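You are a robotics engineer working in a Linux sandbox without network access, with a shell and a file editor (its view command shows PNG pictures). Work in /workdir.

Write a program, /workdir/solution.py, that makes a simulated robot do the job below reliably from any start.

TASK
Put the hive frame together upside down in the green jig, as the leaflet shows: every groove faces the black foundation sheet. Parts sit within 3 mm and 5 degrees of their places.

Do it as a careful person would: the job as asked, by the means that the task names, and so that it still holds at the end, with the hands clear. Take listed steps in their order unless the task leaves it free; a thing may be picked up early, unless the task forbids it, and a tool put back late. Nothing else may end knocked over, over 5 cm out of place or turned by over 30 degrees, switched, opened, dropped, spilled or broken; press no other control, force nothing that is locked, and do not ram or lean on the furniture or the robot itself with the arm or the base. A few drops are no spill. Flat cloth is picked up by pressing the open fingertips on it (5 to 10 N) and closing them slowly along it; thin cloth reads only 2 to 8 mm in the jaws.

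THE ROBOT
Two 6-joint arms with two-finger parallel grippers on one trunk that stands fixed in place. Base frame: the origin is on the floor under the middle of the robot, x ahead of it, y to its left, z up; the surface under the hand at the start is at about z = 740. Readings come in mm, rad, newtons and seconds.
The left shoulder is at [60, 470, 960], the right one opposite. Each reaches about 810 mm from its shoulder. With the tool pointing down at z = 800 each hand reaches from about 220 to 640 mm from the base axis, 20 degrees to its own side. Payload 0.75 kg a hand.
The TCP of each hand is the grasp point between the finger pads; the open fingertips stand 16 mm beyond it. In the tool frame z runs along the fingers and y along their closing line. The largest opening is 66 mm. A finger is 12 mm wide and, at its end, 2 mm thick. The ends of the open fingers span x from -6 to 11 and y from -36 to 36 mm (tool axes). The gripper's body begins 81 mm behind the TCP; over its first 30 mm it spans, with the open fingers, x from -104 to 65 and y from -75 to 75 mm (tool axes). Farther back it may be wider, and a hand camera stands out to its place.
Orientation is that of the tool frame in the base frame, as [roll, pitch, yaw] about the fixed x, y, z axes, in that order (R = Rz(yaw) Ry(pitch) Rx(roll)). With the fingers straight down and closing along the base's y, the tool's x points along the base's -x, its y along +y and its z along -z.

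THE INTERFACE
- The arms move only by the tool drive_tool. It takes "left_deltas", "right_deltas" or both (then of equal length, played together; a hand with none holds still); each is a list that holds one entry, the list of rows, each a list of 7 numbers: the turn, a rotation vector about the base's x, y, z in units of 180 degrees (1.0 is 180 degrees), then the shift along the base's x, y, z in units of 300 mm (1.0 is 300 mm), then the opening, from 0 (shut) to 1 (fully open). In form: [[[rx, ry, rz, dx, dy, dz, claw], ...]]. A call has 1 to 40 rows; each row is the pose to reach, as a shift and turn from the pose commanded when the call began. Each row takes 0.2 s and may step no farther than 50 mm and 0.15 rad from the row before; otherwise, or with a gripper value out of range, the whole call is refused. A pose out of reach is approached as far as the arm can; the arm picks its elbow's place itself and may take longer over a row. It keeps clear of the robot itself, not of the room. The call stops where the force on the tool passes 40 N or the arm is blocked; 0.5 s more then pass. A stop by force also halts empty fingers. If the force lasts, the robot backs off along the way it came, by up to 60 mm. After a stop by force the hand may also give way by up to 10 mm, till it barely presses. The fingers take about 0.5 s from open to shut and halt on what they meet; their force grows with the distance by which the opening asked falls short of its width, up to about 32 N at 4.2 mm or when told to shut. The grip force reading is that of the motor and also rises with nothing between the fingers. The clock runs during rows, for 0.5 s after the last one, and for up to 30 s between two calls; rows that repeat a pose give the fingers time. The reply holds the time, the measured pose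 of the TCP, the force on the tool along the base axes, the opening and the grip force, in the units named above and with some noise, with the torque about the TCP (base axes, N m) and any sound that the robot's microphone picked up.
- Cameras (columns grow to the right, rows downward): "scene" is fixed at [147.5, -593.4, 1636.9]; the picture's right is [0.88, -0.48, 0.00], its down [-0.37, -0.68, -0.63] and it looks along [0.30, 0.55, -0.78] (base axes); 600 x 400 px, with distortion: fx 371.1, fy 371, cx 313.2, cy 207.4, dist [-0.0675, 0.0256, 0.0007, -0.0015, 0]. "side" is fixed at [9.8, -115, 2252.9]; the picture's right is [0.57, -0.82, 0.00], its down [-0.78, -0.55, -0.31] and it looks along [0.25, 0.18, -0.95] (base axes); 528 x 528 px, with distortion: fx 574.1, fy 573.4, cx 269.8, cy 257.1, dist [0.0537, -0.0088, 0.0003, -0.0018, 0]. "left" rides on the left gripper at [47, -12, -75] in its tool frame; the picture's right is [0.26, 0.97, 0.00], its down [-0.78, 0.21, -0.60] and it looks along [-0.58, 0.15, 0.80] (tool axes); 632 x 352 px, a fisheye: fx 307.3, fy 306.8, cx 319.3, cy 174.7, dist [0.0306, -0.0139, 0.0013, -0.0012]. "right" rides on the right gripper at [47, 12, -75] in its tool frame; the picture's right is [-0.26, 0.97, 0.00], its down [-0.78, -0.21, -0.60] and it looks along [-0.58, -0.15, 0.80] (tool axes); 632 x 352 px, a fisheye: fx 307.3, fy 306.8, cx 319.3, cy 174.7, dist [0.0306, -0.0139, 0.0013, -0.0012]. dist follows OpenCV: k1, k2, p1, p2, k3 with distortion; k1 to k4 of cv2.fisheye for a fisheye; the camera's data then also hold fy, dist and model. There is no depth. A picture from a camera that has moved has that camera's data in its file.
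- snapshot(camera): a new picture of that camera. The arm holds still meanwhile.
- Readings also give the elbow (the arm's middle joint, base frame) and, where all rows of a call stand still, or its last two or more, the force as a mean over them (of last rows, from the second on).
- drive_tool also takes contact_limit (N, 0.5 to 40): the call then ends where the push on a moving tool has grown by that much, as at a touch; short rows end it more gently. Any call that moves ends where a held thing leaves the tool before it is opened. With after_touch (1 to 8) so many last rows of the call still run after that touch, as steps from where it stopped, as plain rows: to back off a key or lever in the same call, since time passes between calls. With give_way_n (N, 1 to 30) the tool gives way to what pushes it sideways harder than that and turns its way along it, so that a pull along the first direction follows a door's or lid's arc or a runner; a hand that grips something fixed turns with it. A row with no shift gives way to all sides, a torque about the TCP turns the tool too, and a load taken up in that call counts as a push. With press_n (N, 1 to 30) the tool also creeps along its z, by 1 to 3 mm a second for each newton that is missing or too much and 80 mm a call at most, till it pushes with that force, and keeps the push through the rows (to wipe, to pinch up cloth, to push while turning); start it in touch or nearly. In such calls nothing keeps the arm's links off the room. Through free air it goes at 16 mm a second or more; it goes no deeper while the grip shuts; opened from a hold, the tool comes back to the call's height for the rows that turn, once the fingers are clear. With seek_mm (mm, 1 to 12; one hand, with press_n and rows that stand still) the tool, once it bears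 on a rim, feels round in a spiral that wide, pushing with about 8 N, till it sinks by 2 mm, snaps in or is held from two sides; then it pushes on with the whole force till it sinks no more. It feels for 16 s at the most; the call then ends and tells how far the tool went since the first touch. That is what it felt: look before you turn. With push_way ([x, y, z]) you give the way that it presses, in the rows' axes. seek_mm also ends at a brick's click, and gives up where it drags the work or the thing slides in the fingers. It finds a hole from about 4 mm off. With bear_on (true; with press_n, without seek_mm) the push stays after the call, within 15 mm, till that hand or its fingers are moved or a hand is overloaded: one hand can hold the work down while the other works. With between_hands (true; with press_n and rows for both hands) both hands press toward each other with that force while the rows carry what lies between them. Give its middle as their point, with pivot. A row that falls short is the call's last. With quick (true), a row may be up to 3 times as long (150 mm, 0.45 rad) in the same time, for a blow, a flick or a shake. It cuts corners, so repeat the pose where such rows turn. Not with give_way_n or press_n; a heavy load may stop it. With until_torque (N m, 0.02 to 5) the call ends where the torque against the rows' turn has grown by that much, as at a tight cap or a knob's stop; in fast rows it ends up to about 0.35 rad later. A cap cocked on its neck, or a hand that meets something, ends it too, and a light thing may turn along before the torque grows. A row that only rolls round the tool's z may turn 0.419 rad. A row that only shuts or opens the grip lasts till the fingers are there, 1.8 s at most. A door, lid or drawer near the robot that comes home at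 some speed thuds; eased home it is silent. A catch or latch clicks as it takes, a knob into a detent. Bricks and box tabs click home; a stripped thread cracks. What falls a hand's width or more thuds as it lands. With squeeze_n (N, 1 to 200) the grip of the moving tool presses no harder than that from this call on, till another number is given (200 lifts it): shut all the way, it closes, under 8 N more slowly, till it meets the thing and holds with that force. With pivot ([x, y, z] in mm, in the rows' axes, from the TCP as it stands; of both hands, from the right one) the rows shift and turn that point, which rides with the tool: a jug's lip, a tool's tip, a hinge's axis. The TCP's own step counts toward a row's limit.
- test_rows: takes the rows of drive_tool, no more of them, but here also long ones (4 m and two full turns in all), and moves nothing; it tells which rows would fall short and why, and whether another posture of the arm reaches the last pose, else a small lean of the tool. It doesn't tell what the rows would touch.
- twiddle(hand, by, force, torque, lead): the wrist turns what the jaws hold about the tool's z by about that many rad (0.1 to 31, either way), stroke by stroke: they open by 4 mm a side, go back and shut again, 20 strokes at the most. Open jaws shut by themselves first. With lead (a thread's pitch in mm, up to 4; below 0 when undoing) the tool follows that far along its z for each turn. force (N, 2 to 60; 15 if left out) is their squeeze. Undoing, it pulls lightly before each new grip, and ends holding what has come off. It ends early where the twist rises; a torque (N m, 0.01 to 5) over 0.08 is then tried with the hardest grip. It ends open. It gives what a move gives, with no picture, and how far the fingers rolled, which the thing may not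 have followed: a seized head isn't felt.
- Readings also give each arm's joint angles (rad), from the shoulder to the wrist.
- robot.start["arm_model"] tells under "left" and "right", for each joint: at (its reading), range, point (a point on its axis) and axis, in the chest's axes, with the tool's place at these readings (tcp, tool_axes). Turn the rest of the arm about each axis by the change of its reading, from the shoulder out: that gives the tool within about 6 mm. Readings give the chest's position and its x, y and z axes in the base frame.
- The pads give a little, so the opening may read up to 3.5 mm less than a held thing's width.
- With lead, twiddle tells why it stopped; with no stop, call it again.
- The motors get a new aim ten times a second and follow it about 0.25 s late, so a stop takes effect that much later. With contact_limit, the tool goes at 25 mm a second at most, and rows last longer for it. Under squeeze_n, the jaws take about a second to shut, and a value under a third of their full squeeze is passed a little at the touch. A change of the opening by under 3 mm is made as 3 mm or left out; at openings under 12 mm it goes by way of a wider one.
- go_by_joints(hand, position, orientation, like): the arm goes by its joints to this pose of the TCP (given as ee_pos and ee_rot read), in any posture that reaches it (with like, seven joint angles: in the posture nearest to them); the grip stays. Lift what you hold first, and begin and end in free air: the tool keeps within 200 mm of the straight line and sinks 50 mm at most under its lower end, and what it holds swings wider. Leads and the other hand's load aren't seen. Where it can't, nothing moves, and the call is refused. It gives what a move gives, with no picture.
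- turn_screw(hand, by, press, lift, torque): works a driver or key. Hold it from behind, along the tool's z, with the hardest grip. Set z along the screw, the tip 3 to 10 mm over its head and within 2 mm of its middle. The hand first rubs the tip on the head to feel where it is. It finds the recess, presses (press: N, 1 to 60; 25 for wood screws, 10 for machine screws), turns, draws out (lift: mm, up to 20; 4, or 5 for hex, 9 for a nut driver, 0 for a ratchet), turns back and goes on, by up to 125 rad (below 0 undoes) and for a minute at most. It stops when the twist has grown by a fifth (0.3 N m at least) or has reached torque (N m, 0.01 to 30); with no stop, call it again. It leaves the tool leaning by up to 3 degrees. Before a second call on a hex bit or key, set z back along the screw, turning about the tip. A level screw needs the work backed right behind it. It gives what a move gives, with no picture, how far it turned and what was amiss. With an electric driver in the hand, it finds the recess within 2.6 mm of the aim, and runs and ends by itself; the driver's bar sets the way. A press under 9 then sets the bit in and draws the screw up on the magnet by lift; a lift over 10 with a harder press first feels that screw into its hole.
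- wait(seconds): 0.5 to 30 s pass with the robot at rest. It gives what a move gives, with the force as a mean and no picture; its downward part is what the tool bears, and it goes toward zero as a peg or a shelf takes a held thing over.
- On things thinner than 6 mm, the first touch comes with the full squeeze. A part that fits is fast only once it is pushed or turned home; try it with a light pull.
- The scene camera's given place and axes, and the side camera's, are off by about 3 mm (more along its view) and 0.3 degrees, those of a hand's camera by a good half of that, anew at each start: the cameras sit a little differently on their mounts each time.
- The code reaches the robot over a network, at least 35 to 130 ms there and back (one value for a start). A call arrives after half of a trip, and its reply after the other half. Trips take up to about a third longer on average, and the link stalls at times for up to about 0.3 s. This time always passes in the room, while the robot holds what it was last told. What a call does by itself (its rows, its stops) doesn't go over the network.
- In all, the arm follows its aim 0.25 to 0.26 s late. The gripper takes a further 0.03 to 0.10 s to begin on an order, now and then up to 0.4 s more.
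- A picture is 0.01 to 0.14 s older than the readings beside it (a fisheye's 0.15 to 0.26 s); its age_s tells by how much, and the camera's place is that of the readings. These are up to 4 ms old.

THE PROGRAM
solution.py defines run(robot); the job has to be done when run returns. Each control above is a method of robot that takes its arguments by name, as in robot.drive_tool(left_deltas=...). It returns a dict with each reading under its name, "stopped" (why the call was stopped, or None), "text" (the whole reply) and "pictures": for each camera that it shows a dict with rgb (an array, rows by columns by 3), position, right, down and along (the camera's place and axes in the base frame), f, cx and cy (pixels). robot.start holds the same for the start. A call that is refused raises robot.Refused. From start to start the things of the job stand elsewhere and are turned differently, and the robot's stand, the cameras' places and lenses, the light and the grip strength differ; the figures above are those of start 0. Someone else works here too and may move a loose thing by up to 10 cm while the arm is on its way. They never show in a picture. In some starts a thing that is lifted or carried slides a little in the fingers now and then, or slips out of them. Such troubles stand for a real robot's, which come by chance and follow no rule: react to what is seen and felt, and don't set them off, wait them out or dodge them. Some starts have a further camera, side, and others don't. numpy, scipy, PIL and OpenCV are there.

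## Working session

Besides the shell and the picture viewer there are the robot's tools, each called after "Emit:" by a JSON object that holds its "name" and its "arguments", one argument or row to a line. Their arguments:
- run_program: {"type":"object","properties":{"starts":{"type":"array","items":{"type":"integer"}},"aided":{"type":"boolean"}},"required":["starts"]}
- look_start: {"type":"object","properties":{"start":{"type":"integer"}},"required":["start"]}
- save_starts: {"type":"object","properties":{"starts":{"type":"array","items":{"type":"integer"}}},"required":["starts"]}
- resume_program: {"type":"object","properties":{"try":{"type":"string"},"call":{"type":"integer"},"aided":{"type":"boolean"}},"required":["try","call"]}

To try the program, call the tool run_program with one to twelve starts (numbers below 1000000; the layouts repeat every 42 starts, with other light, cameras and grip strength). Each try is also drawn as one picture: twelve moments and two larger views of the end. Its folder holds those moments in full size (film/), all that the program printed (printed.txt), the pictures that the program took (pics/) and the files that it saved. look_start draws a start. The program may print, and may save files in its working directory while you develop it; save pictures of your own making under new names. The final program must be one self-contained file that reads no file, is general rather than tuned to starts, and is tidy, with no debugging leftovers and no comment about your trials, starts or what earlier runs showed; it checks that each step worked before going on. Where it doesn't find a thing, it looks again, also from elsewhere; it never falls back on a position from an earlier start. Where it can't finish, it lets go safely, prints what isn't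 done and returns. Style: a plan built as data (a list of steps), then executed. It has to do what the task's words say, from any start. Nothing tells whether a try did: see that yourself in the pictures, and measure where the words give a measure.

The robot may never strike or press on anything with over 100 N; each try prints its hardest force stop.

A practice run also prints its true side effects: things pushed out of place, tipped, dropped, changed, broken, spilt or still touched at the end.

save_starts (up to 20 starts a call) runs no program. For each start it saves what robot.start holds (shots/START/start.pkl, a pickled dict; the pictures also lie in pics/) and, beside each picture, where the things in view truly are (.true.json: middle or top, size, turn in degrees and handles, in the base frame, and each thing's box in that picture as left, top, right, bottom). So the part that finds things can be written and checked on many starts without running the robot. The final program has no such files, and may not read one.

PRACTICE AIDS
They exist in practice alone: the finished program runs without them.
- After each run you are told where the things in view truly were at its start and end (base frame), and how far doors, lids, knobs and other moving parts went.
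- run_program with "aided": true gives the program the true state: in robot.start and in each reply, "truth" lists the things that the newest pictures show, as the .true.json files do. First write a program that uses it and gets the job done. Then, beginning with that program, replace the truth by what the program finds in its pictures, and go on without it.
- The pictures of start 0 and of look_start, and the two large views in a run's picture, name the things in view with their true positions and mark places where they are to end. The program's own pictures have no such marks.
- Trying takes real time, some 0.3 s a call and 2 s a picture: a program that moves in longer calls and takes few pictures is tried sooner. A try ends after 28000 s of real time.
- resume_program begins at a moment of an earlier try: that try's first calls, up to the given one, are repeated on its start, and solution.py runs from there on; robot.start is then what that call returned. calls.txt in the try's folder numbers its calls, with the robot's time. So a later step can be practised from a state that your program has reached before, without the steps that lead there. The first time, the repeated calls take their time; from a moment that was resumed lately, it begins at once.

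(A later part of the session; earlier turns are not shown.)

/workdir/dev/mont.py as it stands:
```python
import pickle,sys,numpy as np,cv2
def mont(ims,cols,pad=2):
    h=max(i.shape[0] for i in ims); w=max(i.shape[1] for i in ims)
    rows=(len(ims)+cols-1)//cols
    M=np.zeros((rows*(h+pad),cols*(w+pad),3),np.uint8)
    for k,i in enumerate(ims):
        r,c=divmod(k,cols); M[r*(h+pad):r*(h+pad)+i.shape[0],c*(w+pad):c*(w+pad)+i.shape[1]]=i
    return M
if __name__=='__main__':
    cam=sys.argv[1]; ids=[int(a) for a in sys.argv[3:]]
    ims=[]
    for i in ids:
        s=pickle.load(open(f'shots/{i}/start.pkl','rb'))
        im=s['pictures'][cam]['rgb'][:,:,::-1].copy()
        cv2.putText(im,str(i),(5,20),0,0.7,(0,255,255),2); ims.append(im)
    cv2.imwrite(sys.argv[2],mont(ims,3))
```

View /workdir/runs/005_start0/film.png

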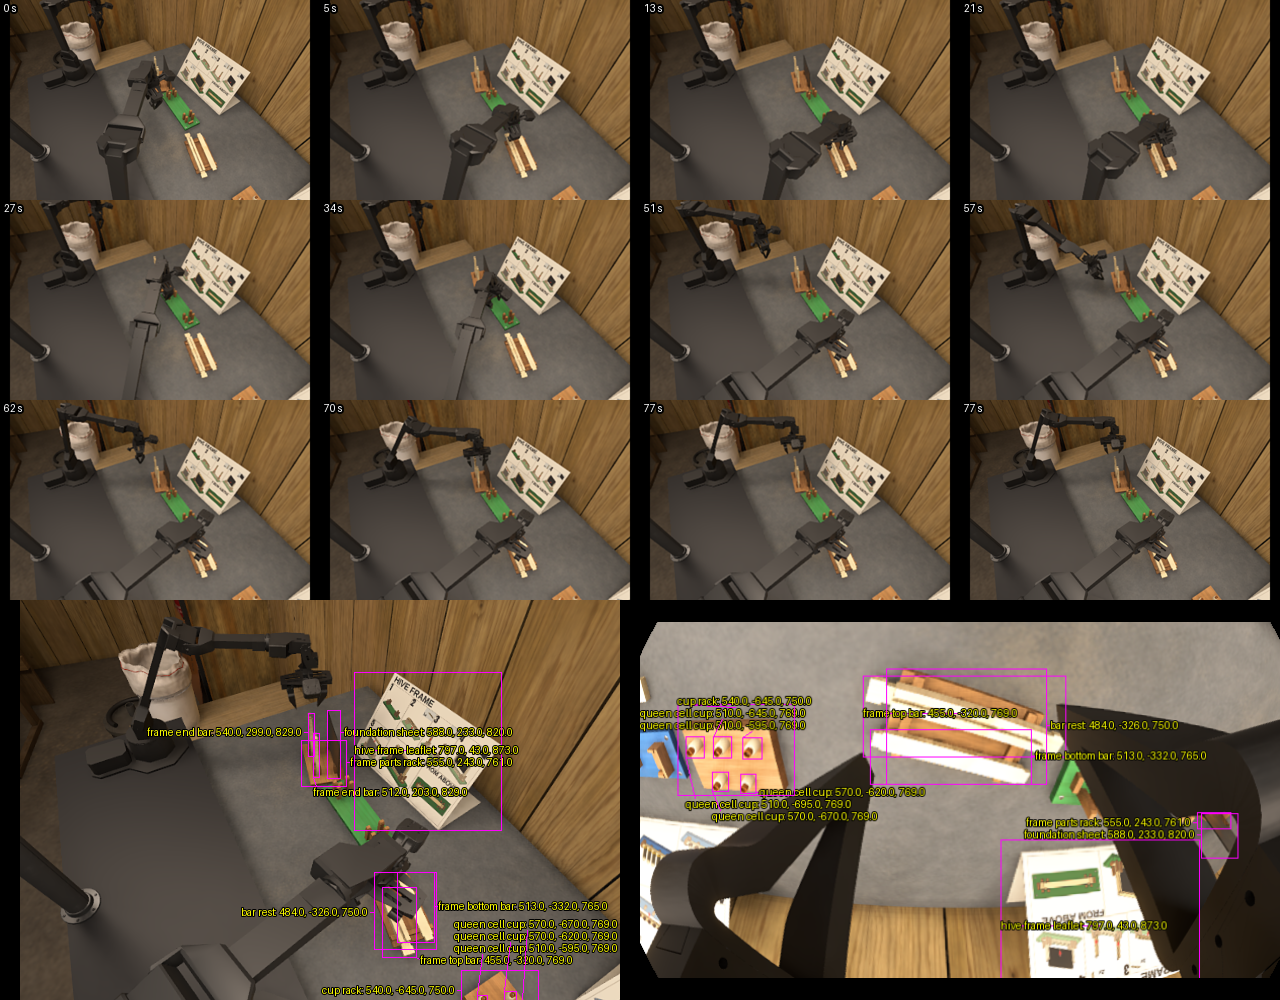

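```bash
cd /workdir; cat > dev/showlog.py <<'E'
import pickle,sys,cv2
sys.path.insert(0,'/workdir/dev')
from mont import mont
L=pickle.load(open(sys.argv[1],'rb')); sc=float(sys.argv[3]); cols=int(sys.argv[4]); tags=sys.argv[5:]
ims=[]
for e in L:
    if any(e['tag']==t or (t.endswith('*') and e['tag'].startswith(t[:-1])) for t in tags):
        im=e['pic']['rgb'][::-1,::-1,::-1] if e['cam'] in('left','right') else e['pic']['rgb'][:,:,::-1]
        im=cv2.resize(im.copy(),None,fx=sc,fy=sc,interpolation=cv2.INTER_CUBIC)
        cv2.putText(im,e['tag'],(5,20),0,0.7,(0,255,255),2); ims.append(im)
cv2.imwrite(sys.argv[2],mont(ims,cols))
E
python3 dev/showlog.py runs/005_start0/log.pkl view/a.png 1.4 2 rest1 rest2 rest3 rest4 rest5 rest6;python3 dev/showlog.py runs/005_start0/log.pkl view/b.png 1.4 2 rack1 rack2 rack3 rack4 rack5 rack7 rack10 rack11
```

```text
(no output)
```

View /workdir/view/a.png

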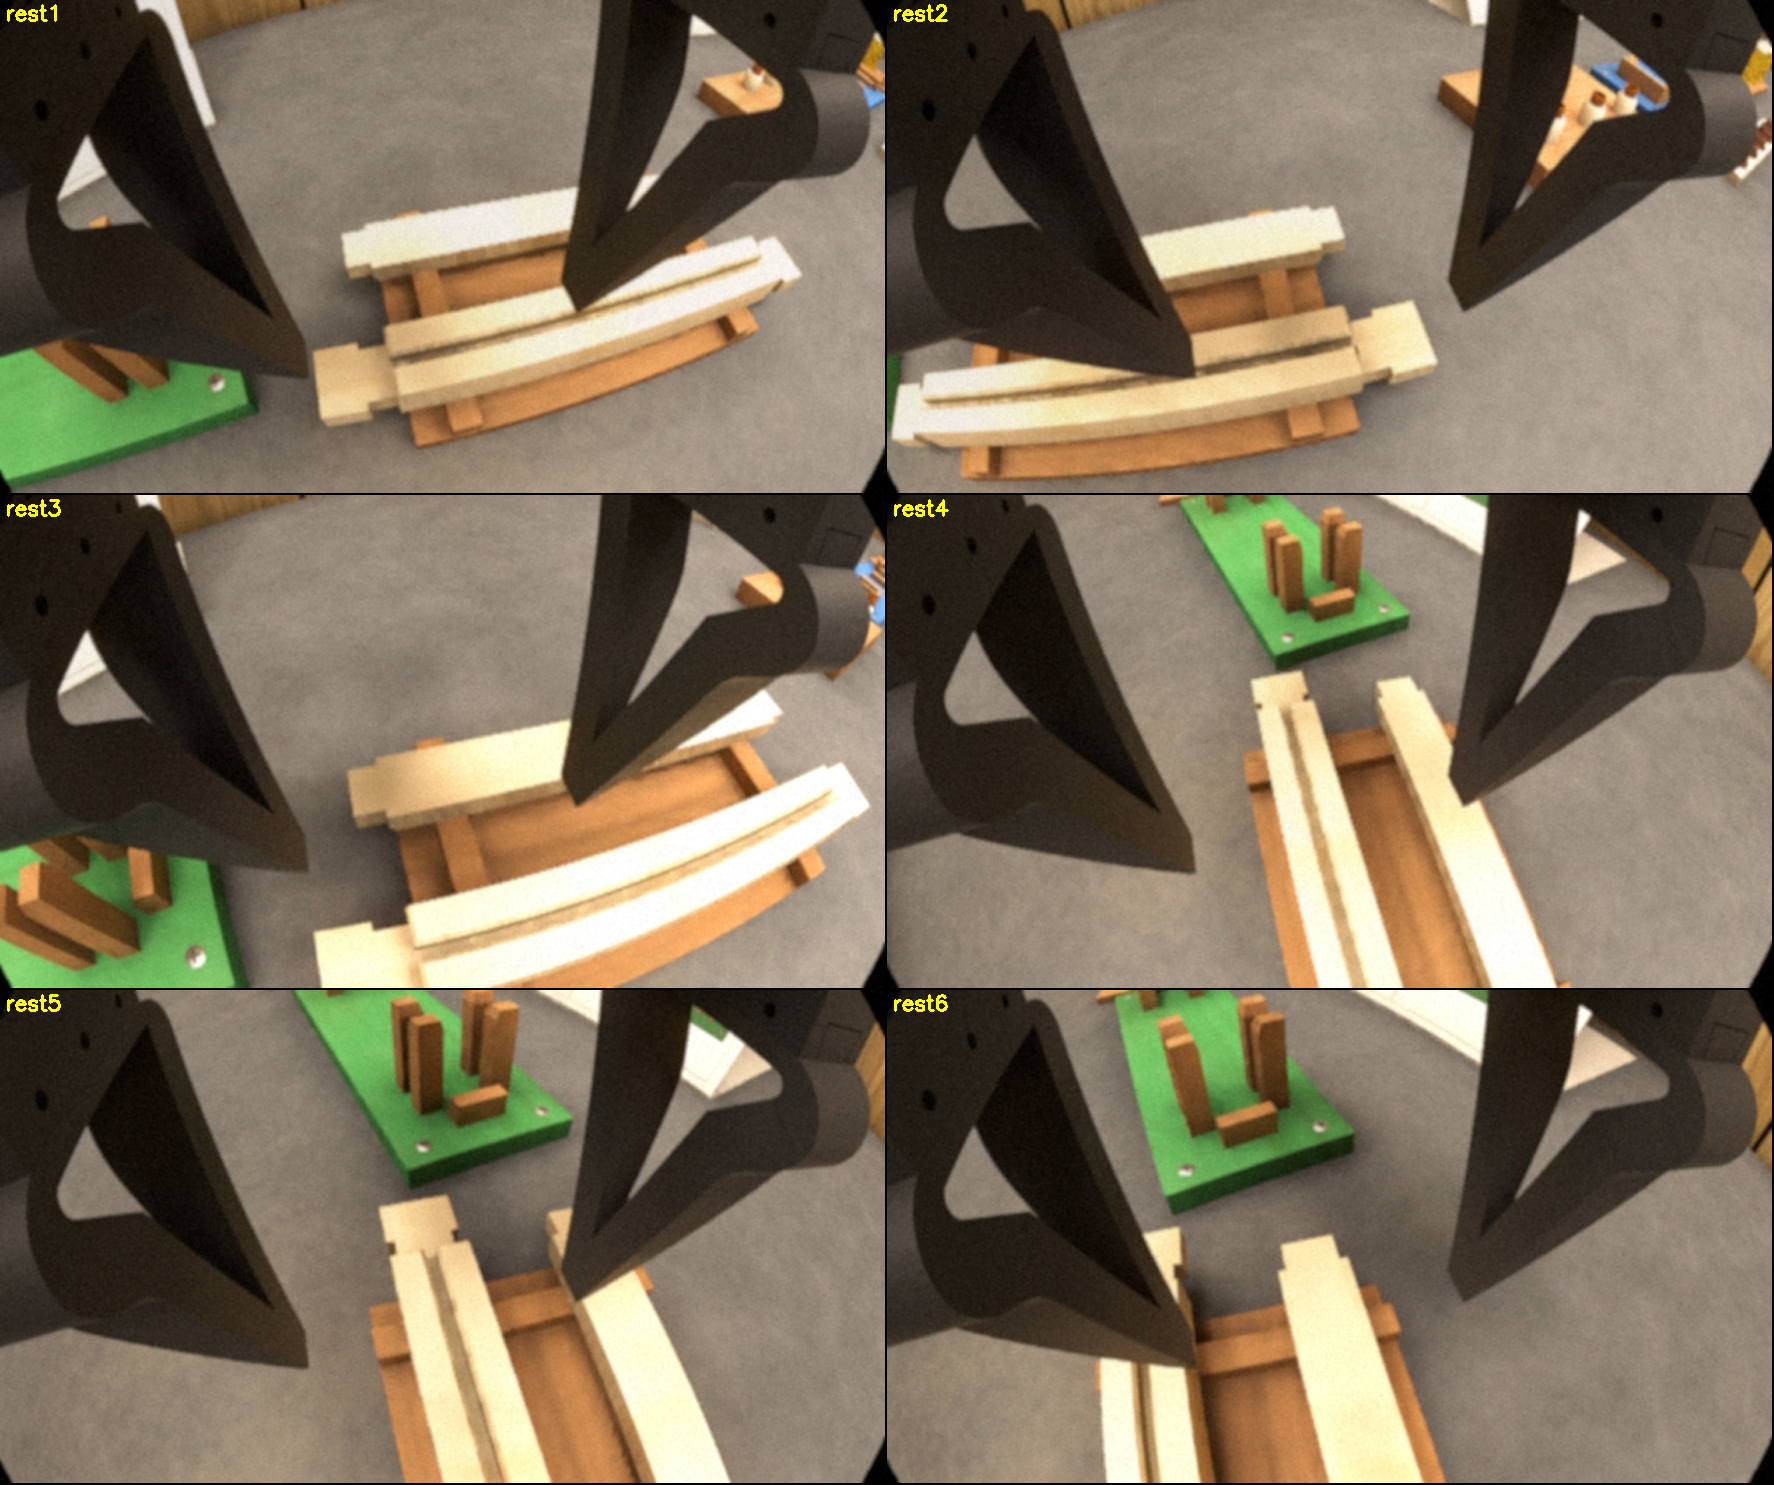

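View /workdir/view/b.png

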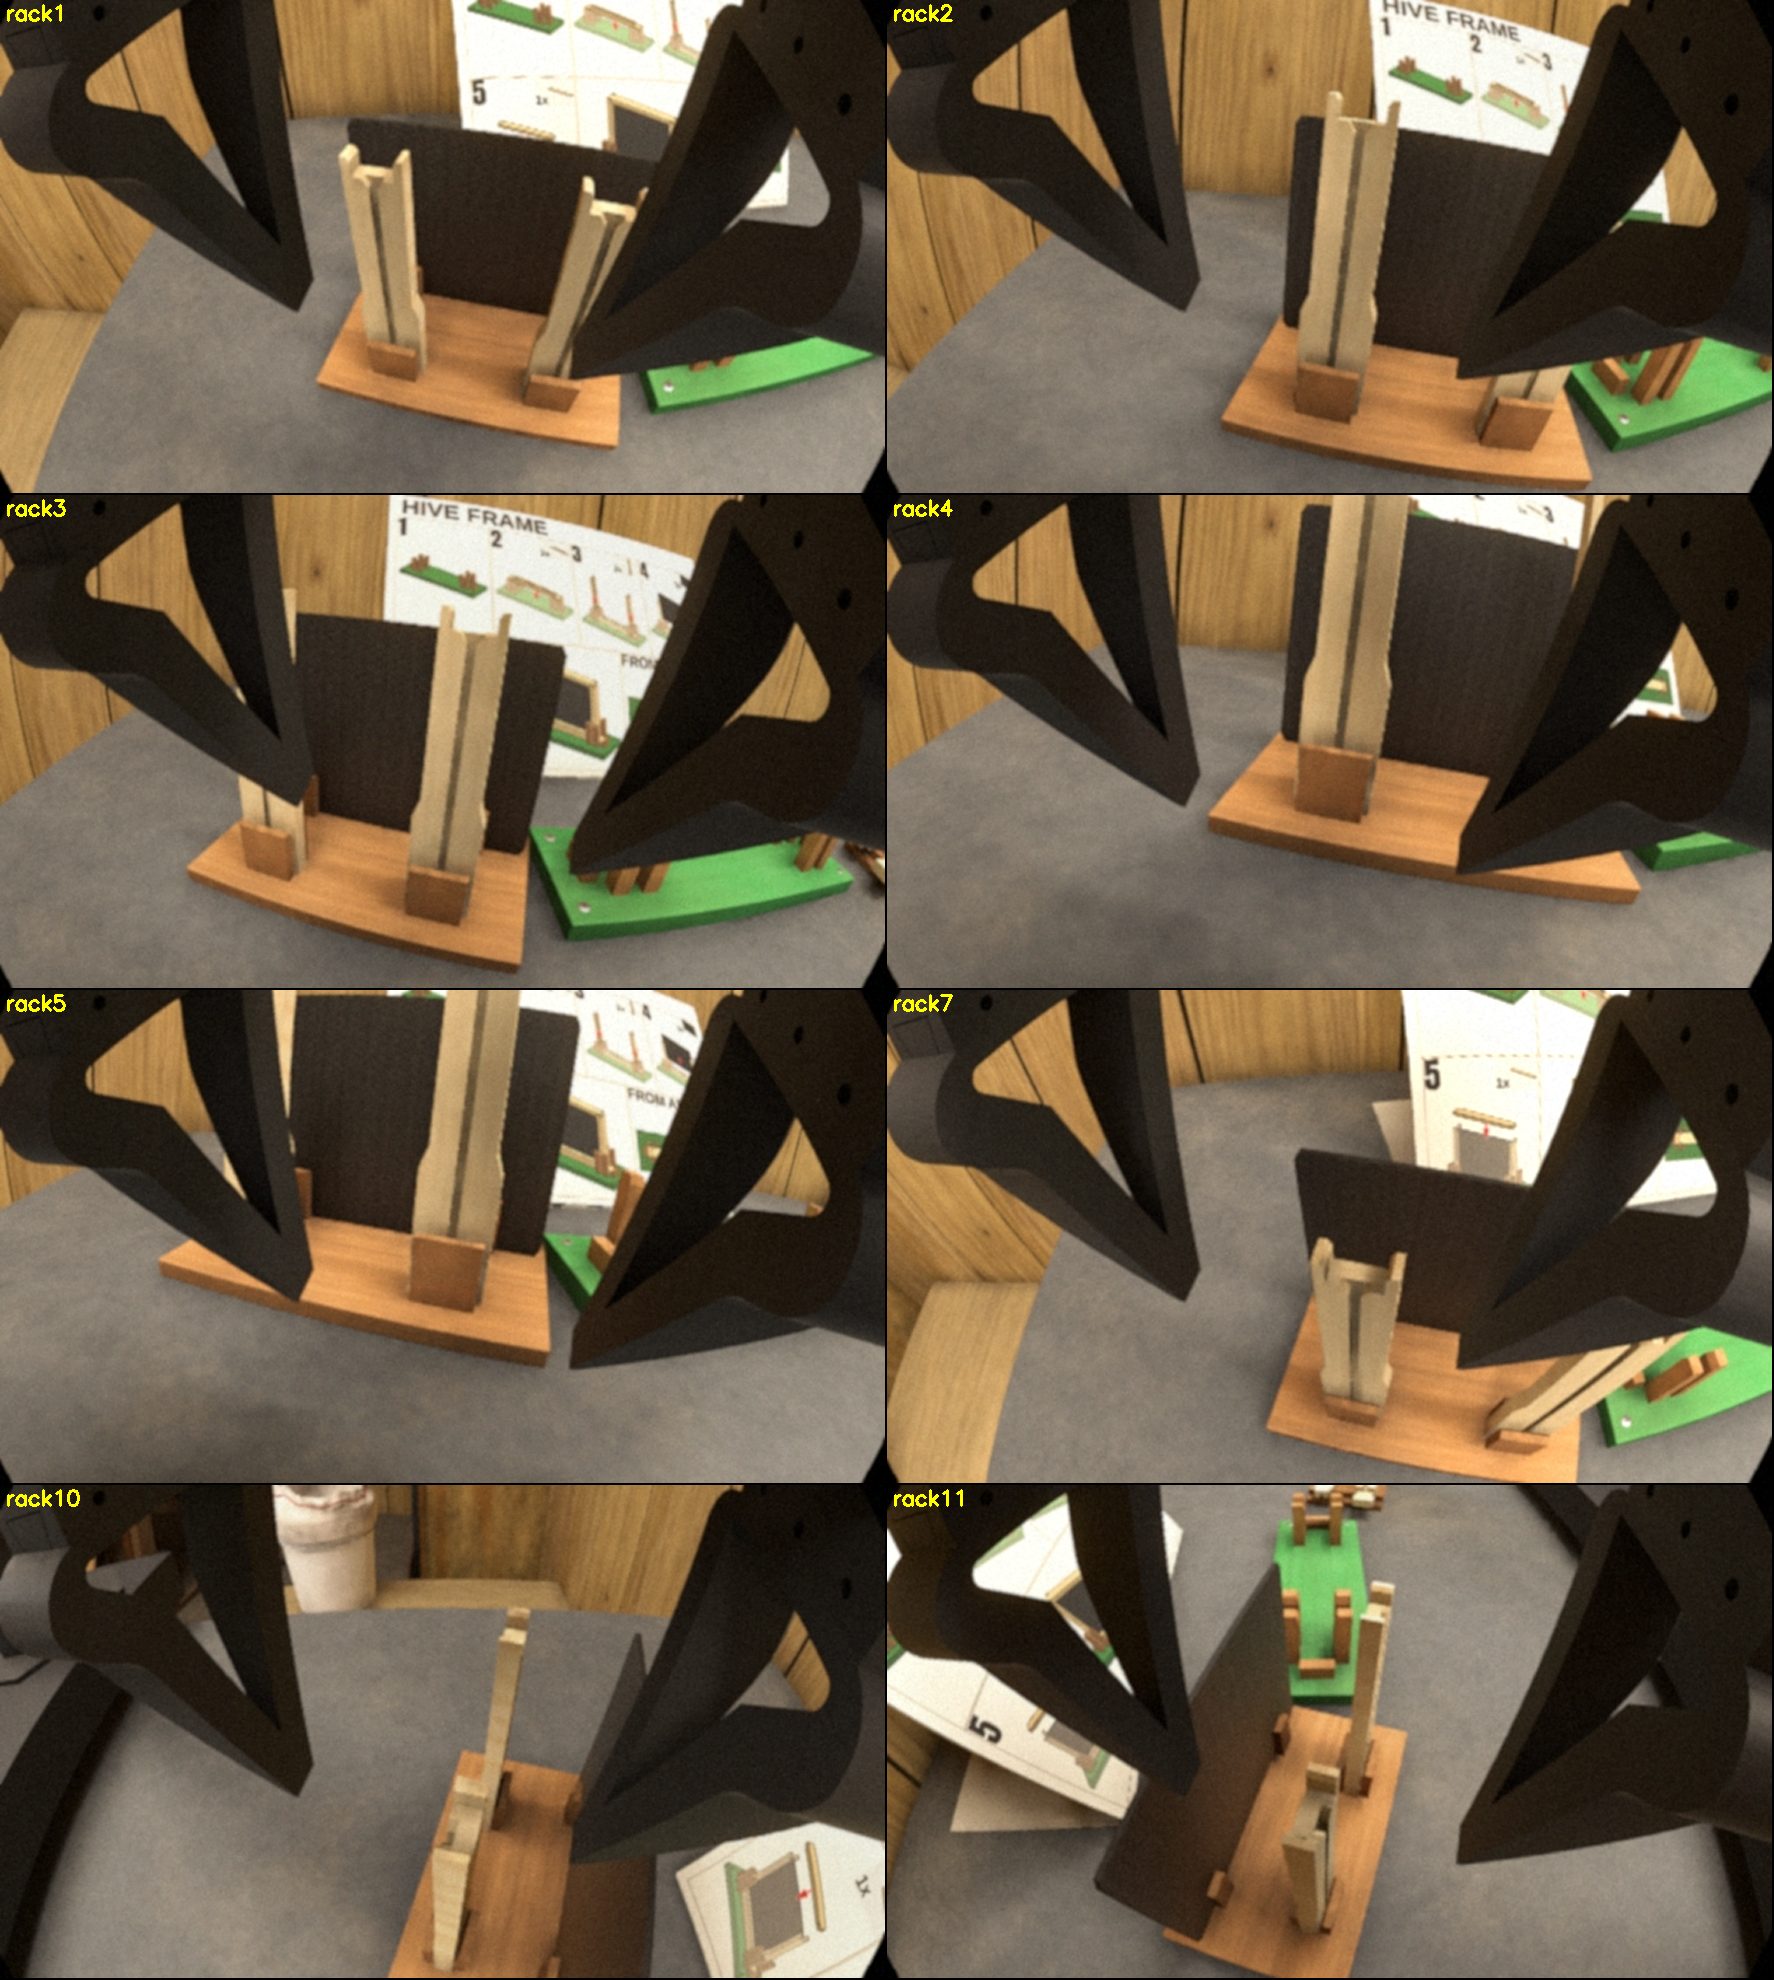

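```bash
cd /workdir; python3 dev/showlog.py runs/005_start0/log.pkl view/a.png 1.4 2 jig1 jig2 jig3 jig4 jig5 jig6
```

```text
(no output)
```

View /workdir/view/a.png

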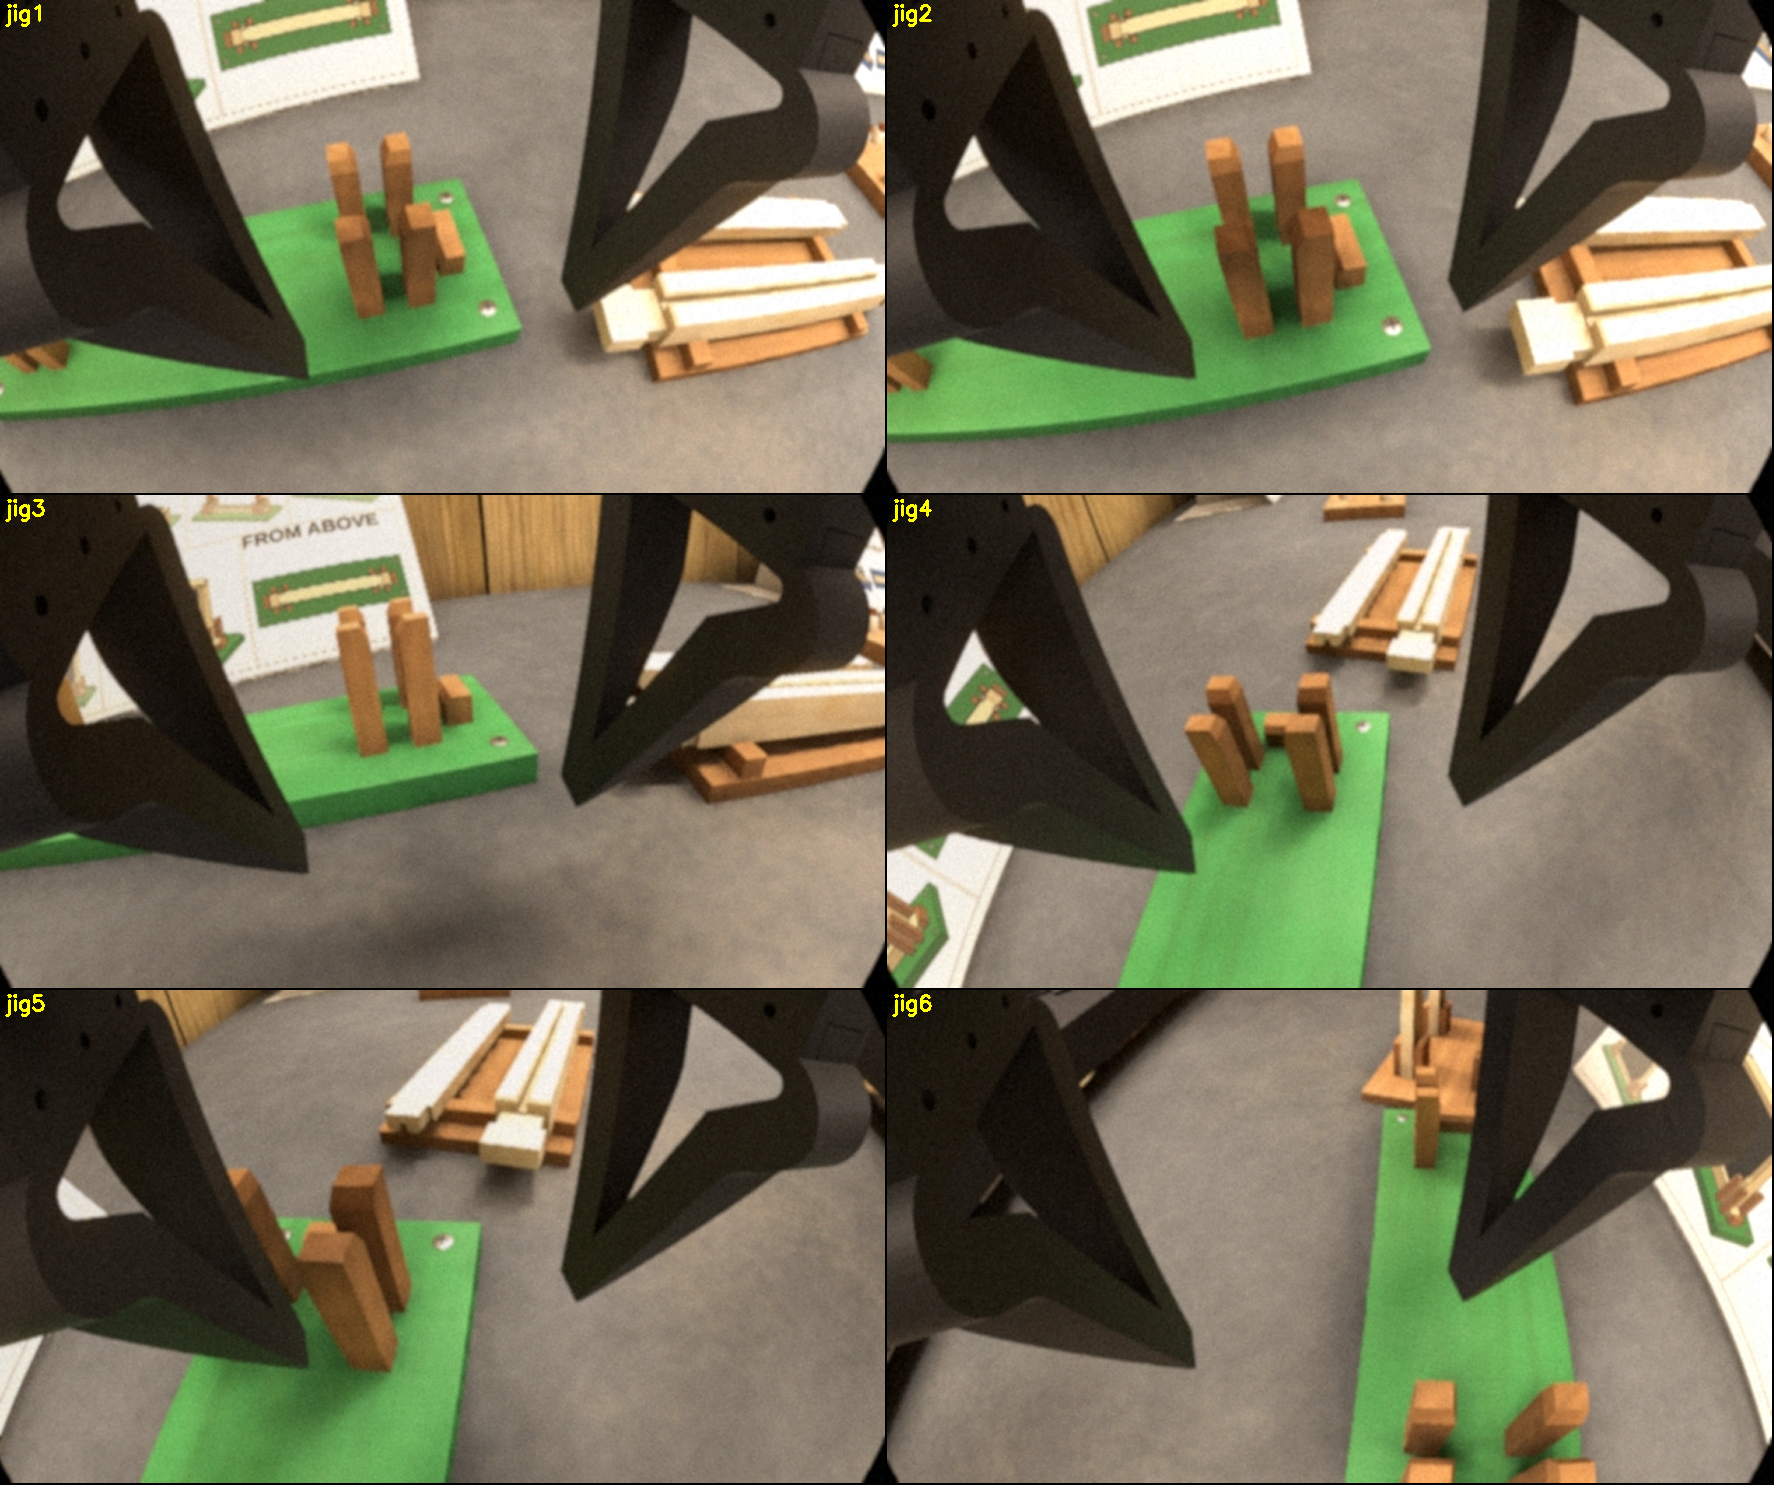

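```bash
cd /workdir; cat > dev/vis.py <<'E'
import numpy as np, cv2, itertools
from scipy.spatial import ConvexHull
from scipy.spatial.transform import Rotation as Ro
TABLE,GREEN,BROWN,PALE,BLACK,FINGER,OTHER=range(7)
def rot(v): return Ro.from_rotvec(v).as_matrix()
def Rz(a): return rot([0,0,np.radians(a)])
def Ry(a): return rot([0,np.radians(a),0])
def Rx(a): return rot([np.radians(a),0,0])
def pose(p=(0,0,0),R=np.eye(3)):
    T=np.eye(4);T[:3,:3]=R;T[:3,3]=p;return T
def inv(T): return pose(-T[:3,:3].T@T[:3,3],T[:3,:3].T)
def app(T,P): return np.asarray(P)@T[:3,:3].T+T[:3,3]
def twist(x): return pose(x[3:],rot(x[:3]))
def untwist(T): return np.r_[Ro.from_matrix(T[:3,:3]).as_rotvec(),T[:3,3]]
def box(x0,x1,y0,y1,z0,z1): return np.array(list(itertools.product((x0,x1),(y0,y1),(z0,z1))),float)
class Cam:
    def __init__(s,p):
        s.rgb=p['rgb'];s.h,s.w=s.rgb.shape[:2];s.f=np.array([p['f'],p['fy']]);s.c=np.array([p['cx'],p['cy']]);s.k=np.array(p['dist'],float);s.fish=p['model']=='fisheye'
        U,_,V=np.linalg.svd(np.array([p['right'],p['down'],p['along']]).T)
        s.T=pose(p['position'],U@V)
    def proj(s,P):
        k=s.k
        if s.fish:
            r=np.hypot(P[...,0],P[...,1])+1e-9;th=np.minimum(np.arctan2(r,P[...,2]),1.5);t2=th*th
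            return P[...,:2]*(th*(1+t2*(k[0]+t2*(k[1]+t2*(k[2]+t2*k[3]))))/r)[...,None]*s.f+s.c
        z=np.maximum(P[...,2],1e-3);x=np.clip(P[...,0]/z,-1.5,1.5);y=np.clip(P[...,1]/z,-1.5,1.5);r2=x*x+y*y;g=1+r2*(k[0]+r2*(k[1]+r2*k[4]))
        return np.stack([x*g+2*k[2]*x*y+k[3]*(r2+2*x*x),y*g+k[2]*(r2+2*y*y)+2*k[3]*x*y],-1)*s.f+s.c
    def rays(s,uv):
        m=(np.asarray(uv,float)-s.c)/s.f;k=s.k
        if s.fish:
            rd=np.hypot(m[...,0],m[...,1])+1e-9;th=rd
            for _ in range(6):
                t2=th*th;th=rd/(1+t2*(k[0]+t2*(k[1]+t2*(k[2]+t2*k[3]))))
            return np.concatenate([m*(np.sin(th)/rd)[...,None],np.cos(th)[...,None]],-1)
        d=np.concatenate([m,np.ones(m.shape[:-1]+(1,))],-1)
        for _ in range(8): d[...,:2]+=(uv-s.proj(d))/s.f
        return d/np.linalg.norm(d,axis=-1,keepdims=True)
class Shape:
    def __init__(s,pieces,step=2.5):
        s.mat=np.array([m for m,_ in pieces]);s.verts=np.vstack([v for _,v in pieces])
        planes=[];ed=[];base=0
        for k,(m,v) in enumerate(pieces):
            eq=ConvexHull(v).equations;u=[]
            for e in eq:
                if not any(np.abs(e-f).max()<1e-4 for f in u): u.append(e)
            u=np.array(u);planes.append(u);on=np.abs(v@u[:,:3].T+u[:,3])<1e-4
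            for i,j in itertools.combinations(range(len(v)),2):
                if (on[i]&on[j]).sum()>=2: ed.append((base+i,base+j))
            base+=len(v)
        F=max(map(len,planes));s.planes=np.array([np.vstack([p]+[p[:1]]*(F-len(p))) for p in planes])
        I=[]
        for i,j in ed:
            n=int(max(1,round(np.linalg.norm(s.verts[i]-s.verts[j])/step)))
            I+=[(i,j,(a+.5)/n) for a in range(n)]
        I=np.array(I);s.i=I[:,0].astype(int);s.j=I[:,1].astype(int);s.t=I[:,2:]
        P,D=s.points(s.verts)
        a=np.cross(D,[.31,.57,.76]);a/=np.linalg.norm(a,axis=1,keepdims=True);b=np.cross(D,a)
        ang=(np.arange(36)+.37)*np.pi/18
        ring=P[:,None]+.12*(a[:,None]*np.cos(ang)[:,None]+b[:,None]*np.sin(ang)[:,None])
        m=np.zeros(ring.shape[:2],int)
        for mat,pl in zip(s.mat,s.planes): m[(ring@pl[:,:3].T+pl[:,3]).max(-1)<0]=mat
        occ=(m>0).sum(1);two=np.array([len(set(r)-{0})>1 for r in m])
        keep=(occ<36)&((np.abs(occ-18)>1)|two)
        idx=np.flatnonzero(keep);_,first=np.unique(np.round(P[idx]*2),axis=0,return_index=True);idx=np.sort(idx[first])
        s.i,s.j,s.t,s.P,s.D=s.i[idx],s.j[idx],s.t[idx],P[idx],D[idx]
        s.lo,s.hi=s.verts.min(0),s.verts.max(0)
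    def points(s,V):
        D=V[s.j]-V[s.i];return V[s.i]+D*s.t,D/np.linalg.norm(D,axis=1,keepdims=True)
    def cast(s,o,d):
        t=np.full(len(d),np.inf);face=np.full(len(d),-1)
        with np.errstate(all='ignore'):
            a=(s.lo-o)/d;b=(s.hi-o)/d
            sel=np.flatnonzero(np.maximum(a,b).min(1)>np.maximum(np.minimum(a,b).max(1),0))
            if not len(sel): return t,face
            den=np.einsum('nc,kfc->nkf',d[sel],s.planes[...,:3],optimize=True);q=-(s.planes[...,:3]@o+s.planes[...,3])/den
        qi=np.where(den<0,q,-np.inf);tin=qi.max(2);tout=np.where(den>=0,q,np.inf).min(2)
        tin[(tin>tout)|(tin<0)]=np.inf;k=tin.argmin(1);n=np.arange(len(sel))
        t[sel]=tin[n,k];face[sel]=k*s.planes.shape[1]+qi[n,k].argmax(1)
        return t,face
def cast(scene,d):
    """scene: list of (shape, pose in camera frame)"""
    t=np.full(len(d),np.inf);mat=np.zeros(len(d),int);who=np.full(len(d),-1);nrm=np.zeros((len(d),3))
    for n,(sh,T) in enumerate(scene):
        tt,f=sh.cast(inv(T)[:3,3],d@T[:3,:3]);b=tt<t
        t[b]=tt[b];mat[b]=sh.mat[f[b]//sh.planes.shape[1]];who[b]=n;nrm[b]=sh.planes.reshape(-1,4)[f[b],:3]@T[:3,:3].T
    return t,mat,who,nrm
def visible(cam,scene,n):
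    sh,T=scene[n];P=app(T,sh.P);r=np.linalg.norm(P,axis=1);uv=cam.proj(P)
    ok=(uv>3).all(1)&(uv[:,0]<cam.w-4)&(uv[:,1]<cam.h-4)&(P[:,2]>5)
    idx=np.flatnonzero(ok);t=cast(scene,P[idx]/r[idx,None])[0]
    return idx[t>r[idx]-.4]
def sample(img,uv):
    sh=uv.shape[:-1];m=uv.reshape(sh[0],-1,2).astype(np.float32)
    return cv2.remap(img,m[...,0],m[...,1],cv2.INTER_LINEAR,borderMode=cv2.BORDER_REPLICATE).reshape(sh+img.shape[2:])
def draw(cam,scene,sc=2,crop=None,flip=None,base=None):
    im=cv2.resize(cam.rgb[:,:,::-1],None,fx=sc,fy=sc,interpolation=cv2.INTER_CUBIC)
    cols=[(0,0,255),(255,0,0),(255,0,255),(255,255,0),(0,255,255),(0,128,255),(255,128,0),(128,0,255),(0,255,0)]*3
    for n,(sh,T) in enumerate(scene):
        idx=visible(cam,scene,n)
        for u,v in (cam.proj(app(T,sh.P[idx]))+.5)*sc-.5:
            cv2.circle(im,(int(u*16),int(v*16)),10 if sc<3 else 16,cols[n],-1,cv2.LINE_AA,4)
    if crop: im=im[int(crop[1]*sc):int(crop[3]*sc),int(crop[0]*sc):int(crop[2]*sc)]
    return im[::-1,::-1].copy() if (cam.fish if flip is None else flip) else im
E
cat > dev/models.py <<'E'
from vis import *
D0=dict(jL=150,jW=50,jH=12,pxi0=82,pxi1=92.4,pxo0=104,pxo1=114,py0=14.2,py1=26,pH=55,pcx=3,pcy=3,pcz=6,sx0=121.5,sx1=130,sy=14,sH=15,
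 tL=120.65,tW=13.5,tH=19,tlug=10,tn0=93.2,tn1=103.6,tnW=11,tg=2.3,tgd=6,tgc=1,
 bL=103.2,bW=12.5,bH=10,bn0=93.2,bnW=9.5,bg=2.3,bgd=5,
 rL=90,rW=55,rH=10,rx0=65,rx1=75,rrW=55,rtop=20,
 kL=100,kW=60,kH=10,kex=50,key=-30,kew=15,kg=5.5,kt=4,ktop=42,ksx=55,ksy=35,ksw=8,ksg=2.2,kst=5,kstop=42,
 eH=159,eW=17.5,ew=14,eT=4.75,ez0=52,ez1=60,ef=11.3,efd=10,en=10,end=10,eg=2.3,egd=3.5,efw=6,efh=8,
 sL=95.5,sHh=141,sT=1.5,sc=3)
def mirror(v,sx=(1,-1),sy=(1,-1)): return [v*[a,b,1] for a in sx for b in sy]
def prism_y(xz,y0,y1): return np.array([(x,y,z) for x,z in xz for y in (y0,y1)],float)
def prism_x(yz,x0,x1): return np.array([(x,y,z) for y,z in yz for x in (x0,x1)],float)
class A:
    def __init__(s,d): s.__dict__.update(d)
def jig(d):
    d=A(d);out=[(GREEN,box(-d.jL,d.jL,-d.jW,d.jW,-d.jH,0))]
    for far,near,c in ((d.pxi0,d.pxi1,-d.pcx),(d.pxo1,d.pxo0,d.pcx)):
        v=np.array([(x,y,0) for x in (far,near) for y in (d.py0,d.py1)]+[(near,d.py0,d.pH-d.pcz),(near,d.py1,d.pH-d.pcz),(far,d.py0,d.pH-d.pcz)]+[(x,y,d.pH) for x in (far,near+c) for y in (d.py0+d.pcy,d.py1)],float)
        out+=[(BROWN,m) for m in mirror(v)]
    return out+[(BROWN,m) for m in mirror(box(d.sx0,d.sx1,-d.sy,d.sy,0,d.sH),sy=(1,))]
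def top(d):
    d=A(d);z=d.tH-d.tgd
    o=[box(-d.tn0,d.tn0,-d.tW,d.tW,0,z)]+mirror(box(d.tn0,d.tn1,-d.tnW,d.tnW,0,d.tlug),sy=(1,))+mirror(box(d.tn1,d.tL,-d.tW,d.tW,0,d.tlug),sy=(1,))
    o+=mirror(prism_x([(d.tg,z),(d.tW,z),(d.tW,d.tH),(d.tg+d.tgc,d.tH),(d.tg,d.tH-2)],-d.tn0,d.tn0),sx=(1,))
    return [(PALE,v) for v in o]
def bottom(d):
    d=A(d)
    o=[box(-d.bn0,d.bn0,-d.bW,d.bW,d.bgd,d.bH)]+mirror(box(-d.bn0,d.bn0,d.bg,d.bW,0,d.bgd),sx=(1,))+mirror(box(d.bn0,d.bL,-d.bnW,d.bnW,d.bgd,d.bH),sy=(1,))+mirror(box(d.bn0,d.bL,d.bg,d.bnW,0,d.bgd))
    return [(PALE,v) for v in o]
def rest(d):
    d=A(d);return [(BROWN,v) for v in [box(-d.rL,d.rL,-d.rW,d.rW,0,d.rH)]+mirror(box(d.rx0,d.rx1,-d.rrW,d.rrW,d.rH,d.rtop),sy=(1,))]
def rack(d):
    d=A(d);o=[box(-d.kL,d.kL,-d.kW,d.kW,0,d.kH)]
    for s in(1,-1):
        o+=mirror(box(d.kex-d.kew,d.kex+d.kew,d.key+s*d.kg,d.key+s*(d.kg+d.kt),d.kH,d.ktop),sy=(1,))
        o+=mirror(box(d.ksx-d.ksw,d.ksx+d.ksw,d.ksy+s*d.ksg,d.ksy+s*(d.ksg+d.kst),d.kH,d.kstop),sy=(1,))
    return [(BROWN,v) for v in o]
def endbar(d):
    """x across the width, groove on the -y face"""
    d=A(d);zt=d.eH-d.end;yg=-d.eT+d.egd
    o=mirror(box(d.ef,d.eW,-d.eT,d.eT,0,d.efd),sy=(1,))+mirror(box(d.en,d.ew,-d.eT,d.eT,zt,d.eH),sy=(1,))
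    o+=mirror(prism_y([(d.eg,d.efd),(d.eW,d.efd),(d.eW,d.ez0),(d.ew,d.ez1),(d.eg,d.ez1)],-d.eT,d.eT),sy=(1,))
    o+=mirror(prism_y([(d.eg,d.ez1),(d.ew,d.ez1),(d.ew,zt),(d.efw,zt),(d.eg,zt-d.efh)],-d.eT,d.eT),sy=(1,))
    o+=[box(-d.efw,d.efw,yg,d.eT,d.efd,zt)]
    return [(PALE,v) for v in o]
def sheet(d):
    d=A(d);L,H,c=d.sL,d.sHh,d.sc
    return [(BLACK,prism_y([(-L+c,0),(L-c,0),(L,c),(L,H-c),(L-c,H),(-L+c,H),(-L,H-c),(-L,c)],-d.sT,d.sT))]
MAKE=dict(jig=jig,top=top,bottom=bottom,rest=rest,rack=rack,end=endbar,sheet=sheet)
E
cat > dev/jigdist.py <<'E'
import sys;sys.path.insert(0,'dev')
from models import *
import pickle,json,glob
res={}
for i in range(32):
    s=pickle.load(open(f'shots/{i}/start.pkl','rb'))
    xs=np.arange(300,800,2.);ys=np.arange(-350,400,2.)
    G=np.stack(np.meshgrid(xs,ys,indexing='ij'),-1);P=np.concatenate([G,np.full(G.shape[:2]+(1,),752.)],-1)
    acc=0
    for c in('scene','side'):
        cam=Cam(s['pictures'][c]);uv=cam.proj(app(inv(cam.T),P));col=sample(cam.rgb.astype(np.float32),uv)+5
        g=(col[...,1]>1.25*col[...,0])&(col[...,1]>1.25*col[...,2])
        grey=(~g)&(col.max(-1)>70)
        acc=acc+g*1.0-.3*grey
    best=(-1e9,)
    for yaw in np.arange(-125,-55,1.):
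        K=np.zeros((171,171),np.float32);R=Rz(yaw)[:2,:2]
        pts=np.array([[150,50],[150,-50],[-150,-50],[-150,50]])@R.T/2+85
        cv2.fillConvexPoly(K,(pts[:,::-1]*16).astype(np.int32),1,8,4)
        r=cv2.filter2D(acc.astype(np.float32),-1,K,borderType=cv2.BORDER_CONSTANT);k=np.unravel_index(r.argmax(),r.shape)
        if r.max()>best[0]: best=(r.max(),xs[k[0]],ys[k[1]],yaw)
    print(i,np.round(best),'dist R,L',round(np.hypot(best[1]-60,best[2]+470)),round(np.hypot(best[1]-60,best[2]-470)));res[i]=best[1:]
pickle.dump(res,open('dev/jigs.pkl','wb'))
E
python3 dev/jigdist.py
```

```text
0 [8741.  538.  -24.  -90.] dist R,L 654 687
1 [9439.  538.  -70.  -90.] dist R,L 623 721
2 [10093.   542.   -64.   -90.] dist R,L 630 719
3 [9254.  540.   28.  -91.] dist R,L 692 653
4 [9936.  590.  134.  -90.] dist R,L 804 628
5 [9924.  586.  -20.  -90.] dist R,L 692 719
6 [9345.  540.  -30.  -90.] dist R,L 651 693
7 [9891.  540.   88.  -90.] dist R,L 736 613
8 [4965.  544.   32.  -90.] dist R,L 697 653
9 [10064.   538.   -22.   -90.] dist R,L 655 686
10 [9637.  532.  -24.  -90.] dist R,L 649 683
11 [9900.  542.   80.  -90.] dist R,L 731 620
12 [10331.   536.    34.   -90.] dist R,L 693 646
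13 [10285.   536.   -70.   -90.] dist R,L 622 720
14 [6507.  546.   24.  -89.] dist R,L 693 660
15 [11020.   540.    28.   -90.] dist R,L 692 653
16 [9325.  588.   24.  -90.] dist R,L 723 691
17 [10652.   544.    30.   -90.] dist R,L 696 654
18 [10425.   584.    30.   -90.] dist R,L 724 684
19 [9596.  594.  -16.  -89.] dist R,L 701 722
20 [10951.   584.   -70.   -90.] dist R,L 659 752
21 [9130.  536.   24.  -90.] dist R,L 686 652
22 [7635.  534.  -22.  -90.] dist R,L 652 683
23 [10384.   538.    30.   -90.] dist R,L 692 650
24 [6675.  540.  124.  -90.] dist R,L 764 592
25 [11049.   536.    30.   -90.] dist R,L 690 648
26 [9641.  536.   28.  -90.] dist R,L 689 650
27 [10027.   536.    28.   -90.] dist R,L 689 650
28 [10042.   534.    30.   -90.] dist R,L 689 647
29 [5482.  536.  -52.  -90.] dist R,L 633 706
30 [9293.  536.   80.  -90.] dist R,L 727 615
31 [10575.   590.    28.   -90.] dist R,L 727 690
```

```bash
cd /workdir; cat >> dev/vis.py <<'E'
def sig(x): return 1/(1+np.exp(-np.clip(x,-30,30)))
def classes(cam):
    im=cv2.GaussianBlur(cam.rgb.astype(np.float32),(0,0),.7)+6
    lg=np.log(im);a=lg[...,0]-lg[...,1];b=lg[...,1]-lg[...,2];L=lg[...,1]
    ok=(im.min(-1)>60)&(im.max(-1)<235);sa,sb,sL=a[ok][::7],b[ok][::7],L[ok][::7]
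    c=np.array([.04,.04])
    for r in(.2,.15,.1,.08,.06):
        w=np.hypot(sa-c[0],sb-c[1])<r
        if w.sum()>30: c=np.array([np.median(sa[w]),np.median(sb[w])]);L0=np.median(sL[w])
    a=a-c[0];b=b-c[1];L=L-L0
    green=sig((-a-.17)/.04)*sig((b-.1)/.05)
    brown=sig((a-.21)/.04)*sig((b-.2)/.05)*sig((L+1.25)/.1)
    dark=sig((-L-.62)/.1)*(1-green)*(1-brown)
    pale=np.maximum(sig((b-.13)/.03)*sig((L+.5)/.1),sig((L-.42)/.05))*(1-green)*(1-brown)
    table=np.clip(1-green-brown-dark-pale,0,1)
    cam.cls=np.stack([table,green,brown,pale,dark],-1).astype(np.float32);cam.wb=(c,L0)
    return cam.cls
E
cat > dev/t.py <<'E'
import sys;sys.path.insert(0,'dev')
from models import *
from mont import mont
import pickle
L={e['tag']:e for e in pickle.load(open('runs/005_start0/log.pkl','rb'))}
ps=[L[t]['pic'] for t in('rest1','rack1','rack10','jig5')]
for i,c in((7,'right'),(1,'right'),(7,'scene'),(2,'scene'),(4,'side'),(2,'side')): ps.append(pickle.load(open(f'shots/{i}/start.pkl','rb'))['pictures'][c])
ims=[]
for p in ps:
    cam=Cam(p);c=classes(cam);print(cam.wb)
    im=(c@np.array([[128,128,128],[0,255,0],[0,80,200],[255,255,255],[0,0,0]])).clip(0,255).astype(np.uint8)
    ims.append(im[:352])
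cv2.imwrite('view/a.png',mont(ims,3))
E
python3 dev/t.py
```

```text
(array([0.08701515, 0.10988045], dtype=float32), np.float32(4.912871))
(array([0.07332587, 0.10806441], dtype=float32), np.float32(4.858534))
(array([0.07517433, 0.10947847], dtype=float32), np.float32(4.785611))
(array([0.08990717, 0.11419153], dtype=float32), np.float32(4.900344))
(array([0.04001498, 0.0416553 ], dtype=float32), np.float32(5.044176))
(array([0.16040301, 0.12038684], dtype=float32), np.float32(5.006567))
(array([-0.05007792, -0.00589585], dtype=float32), np.float32(4.5079484))
(array([ 0.00175285, -0.0356164 ], dtype=float32), np.float32(4.660095))
(array([0.14174151, 0.07857132], dtype=float32), np.float32(4.5277987))
(array([ 0.01734567, -0.02602935], dtype=float32), np.float32(4.3848906))
```

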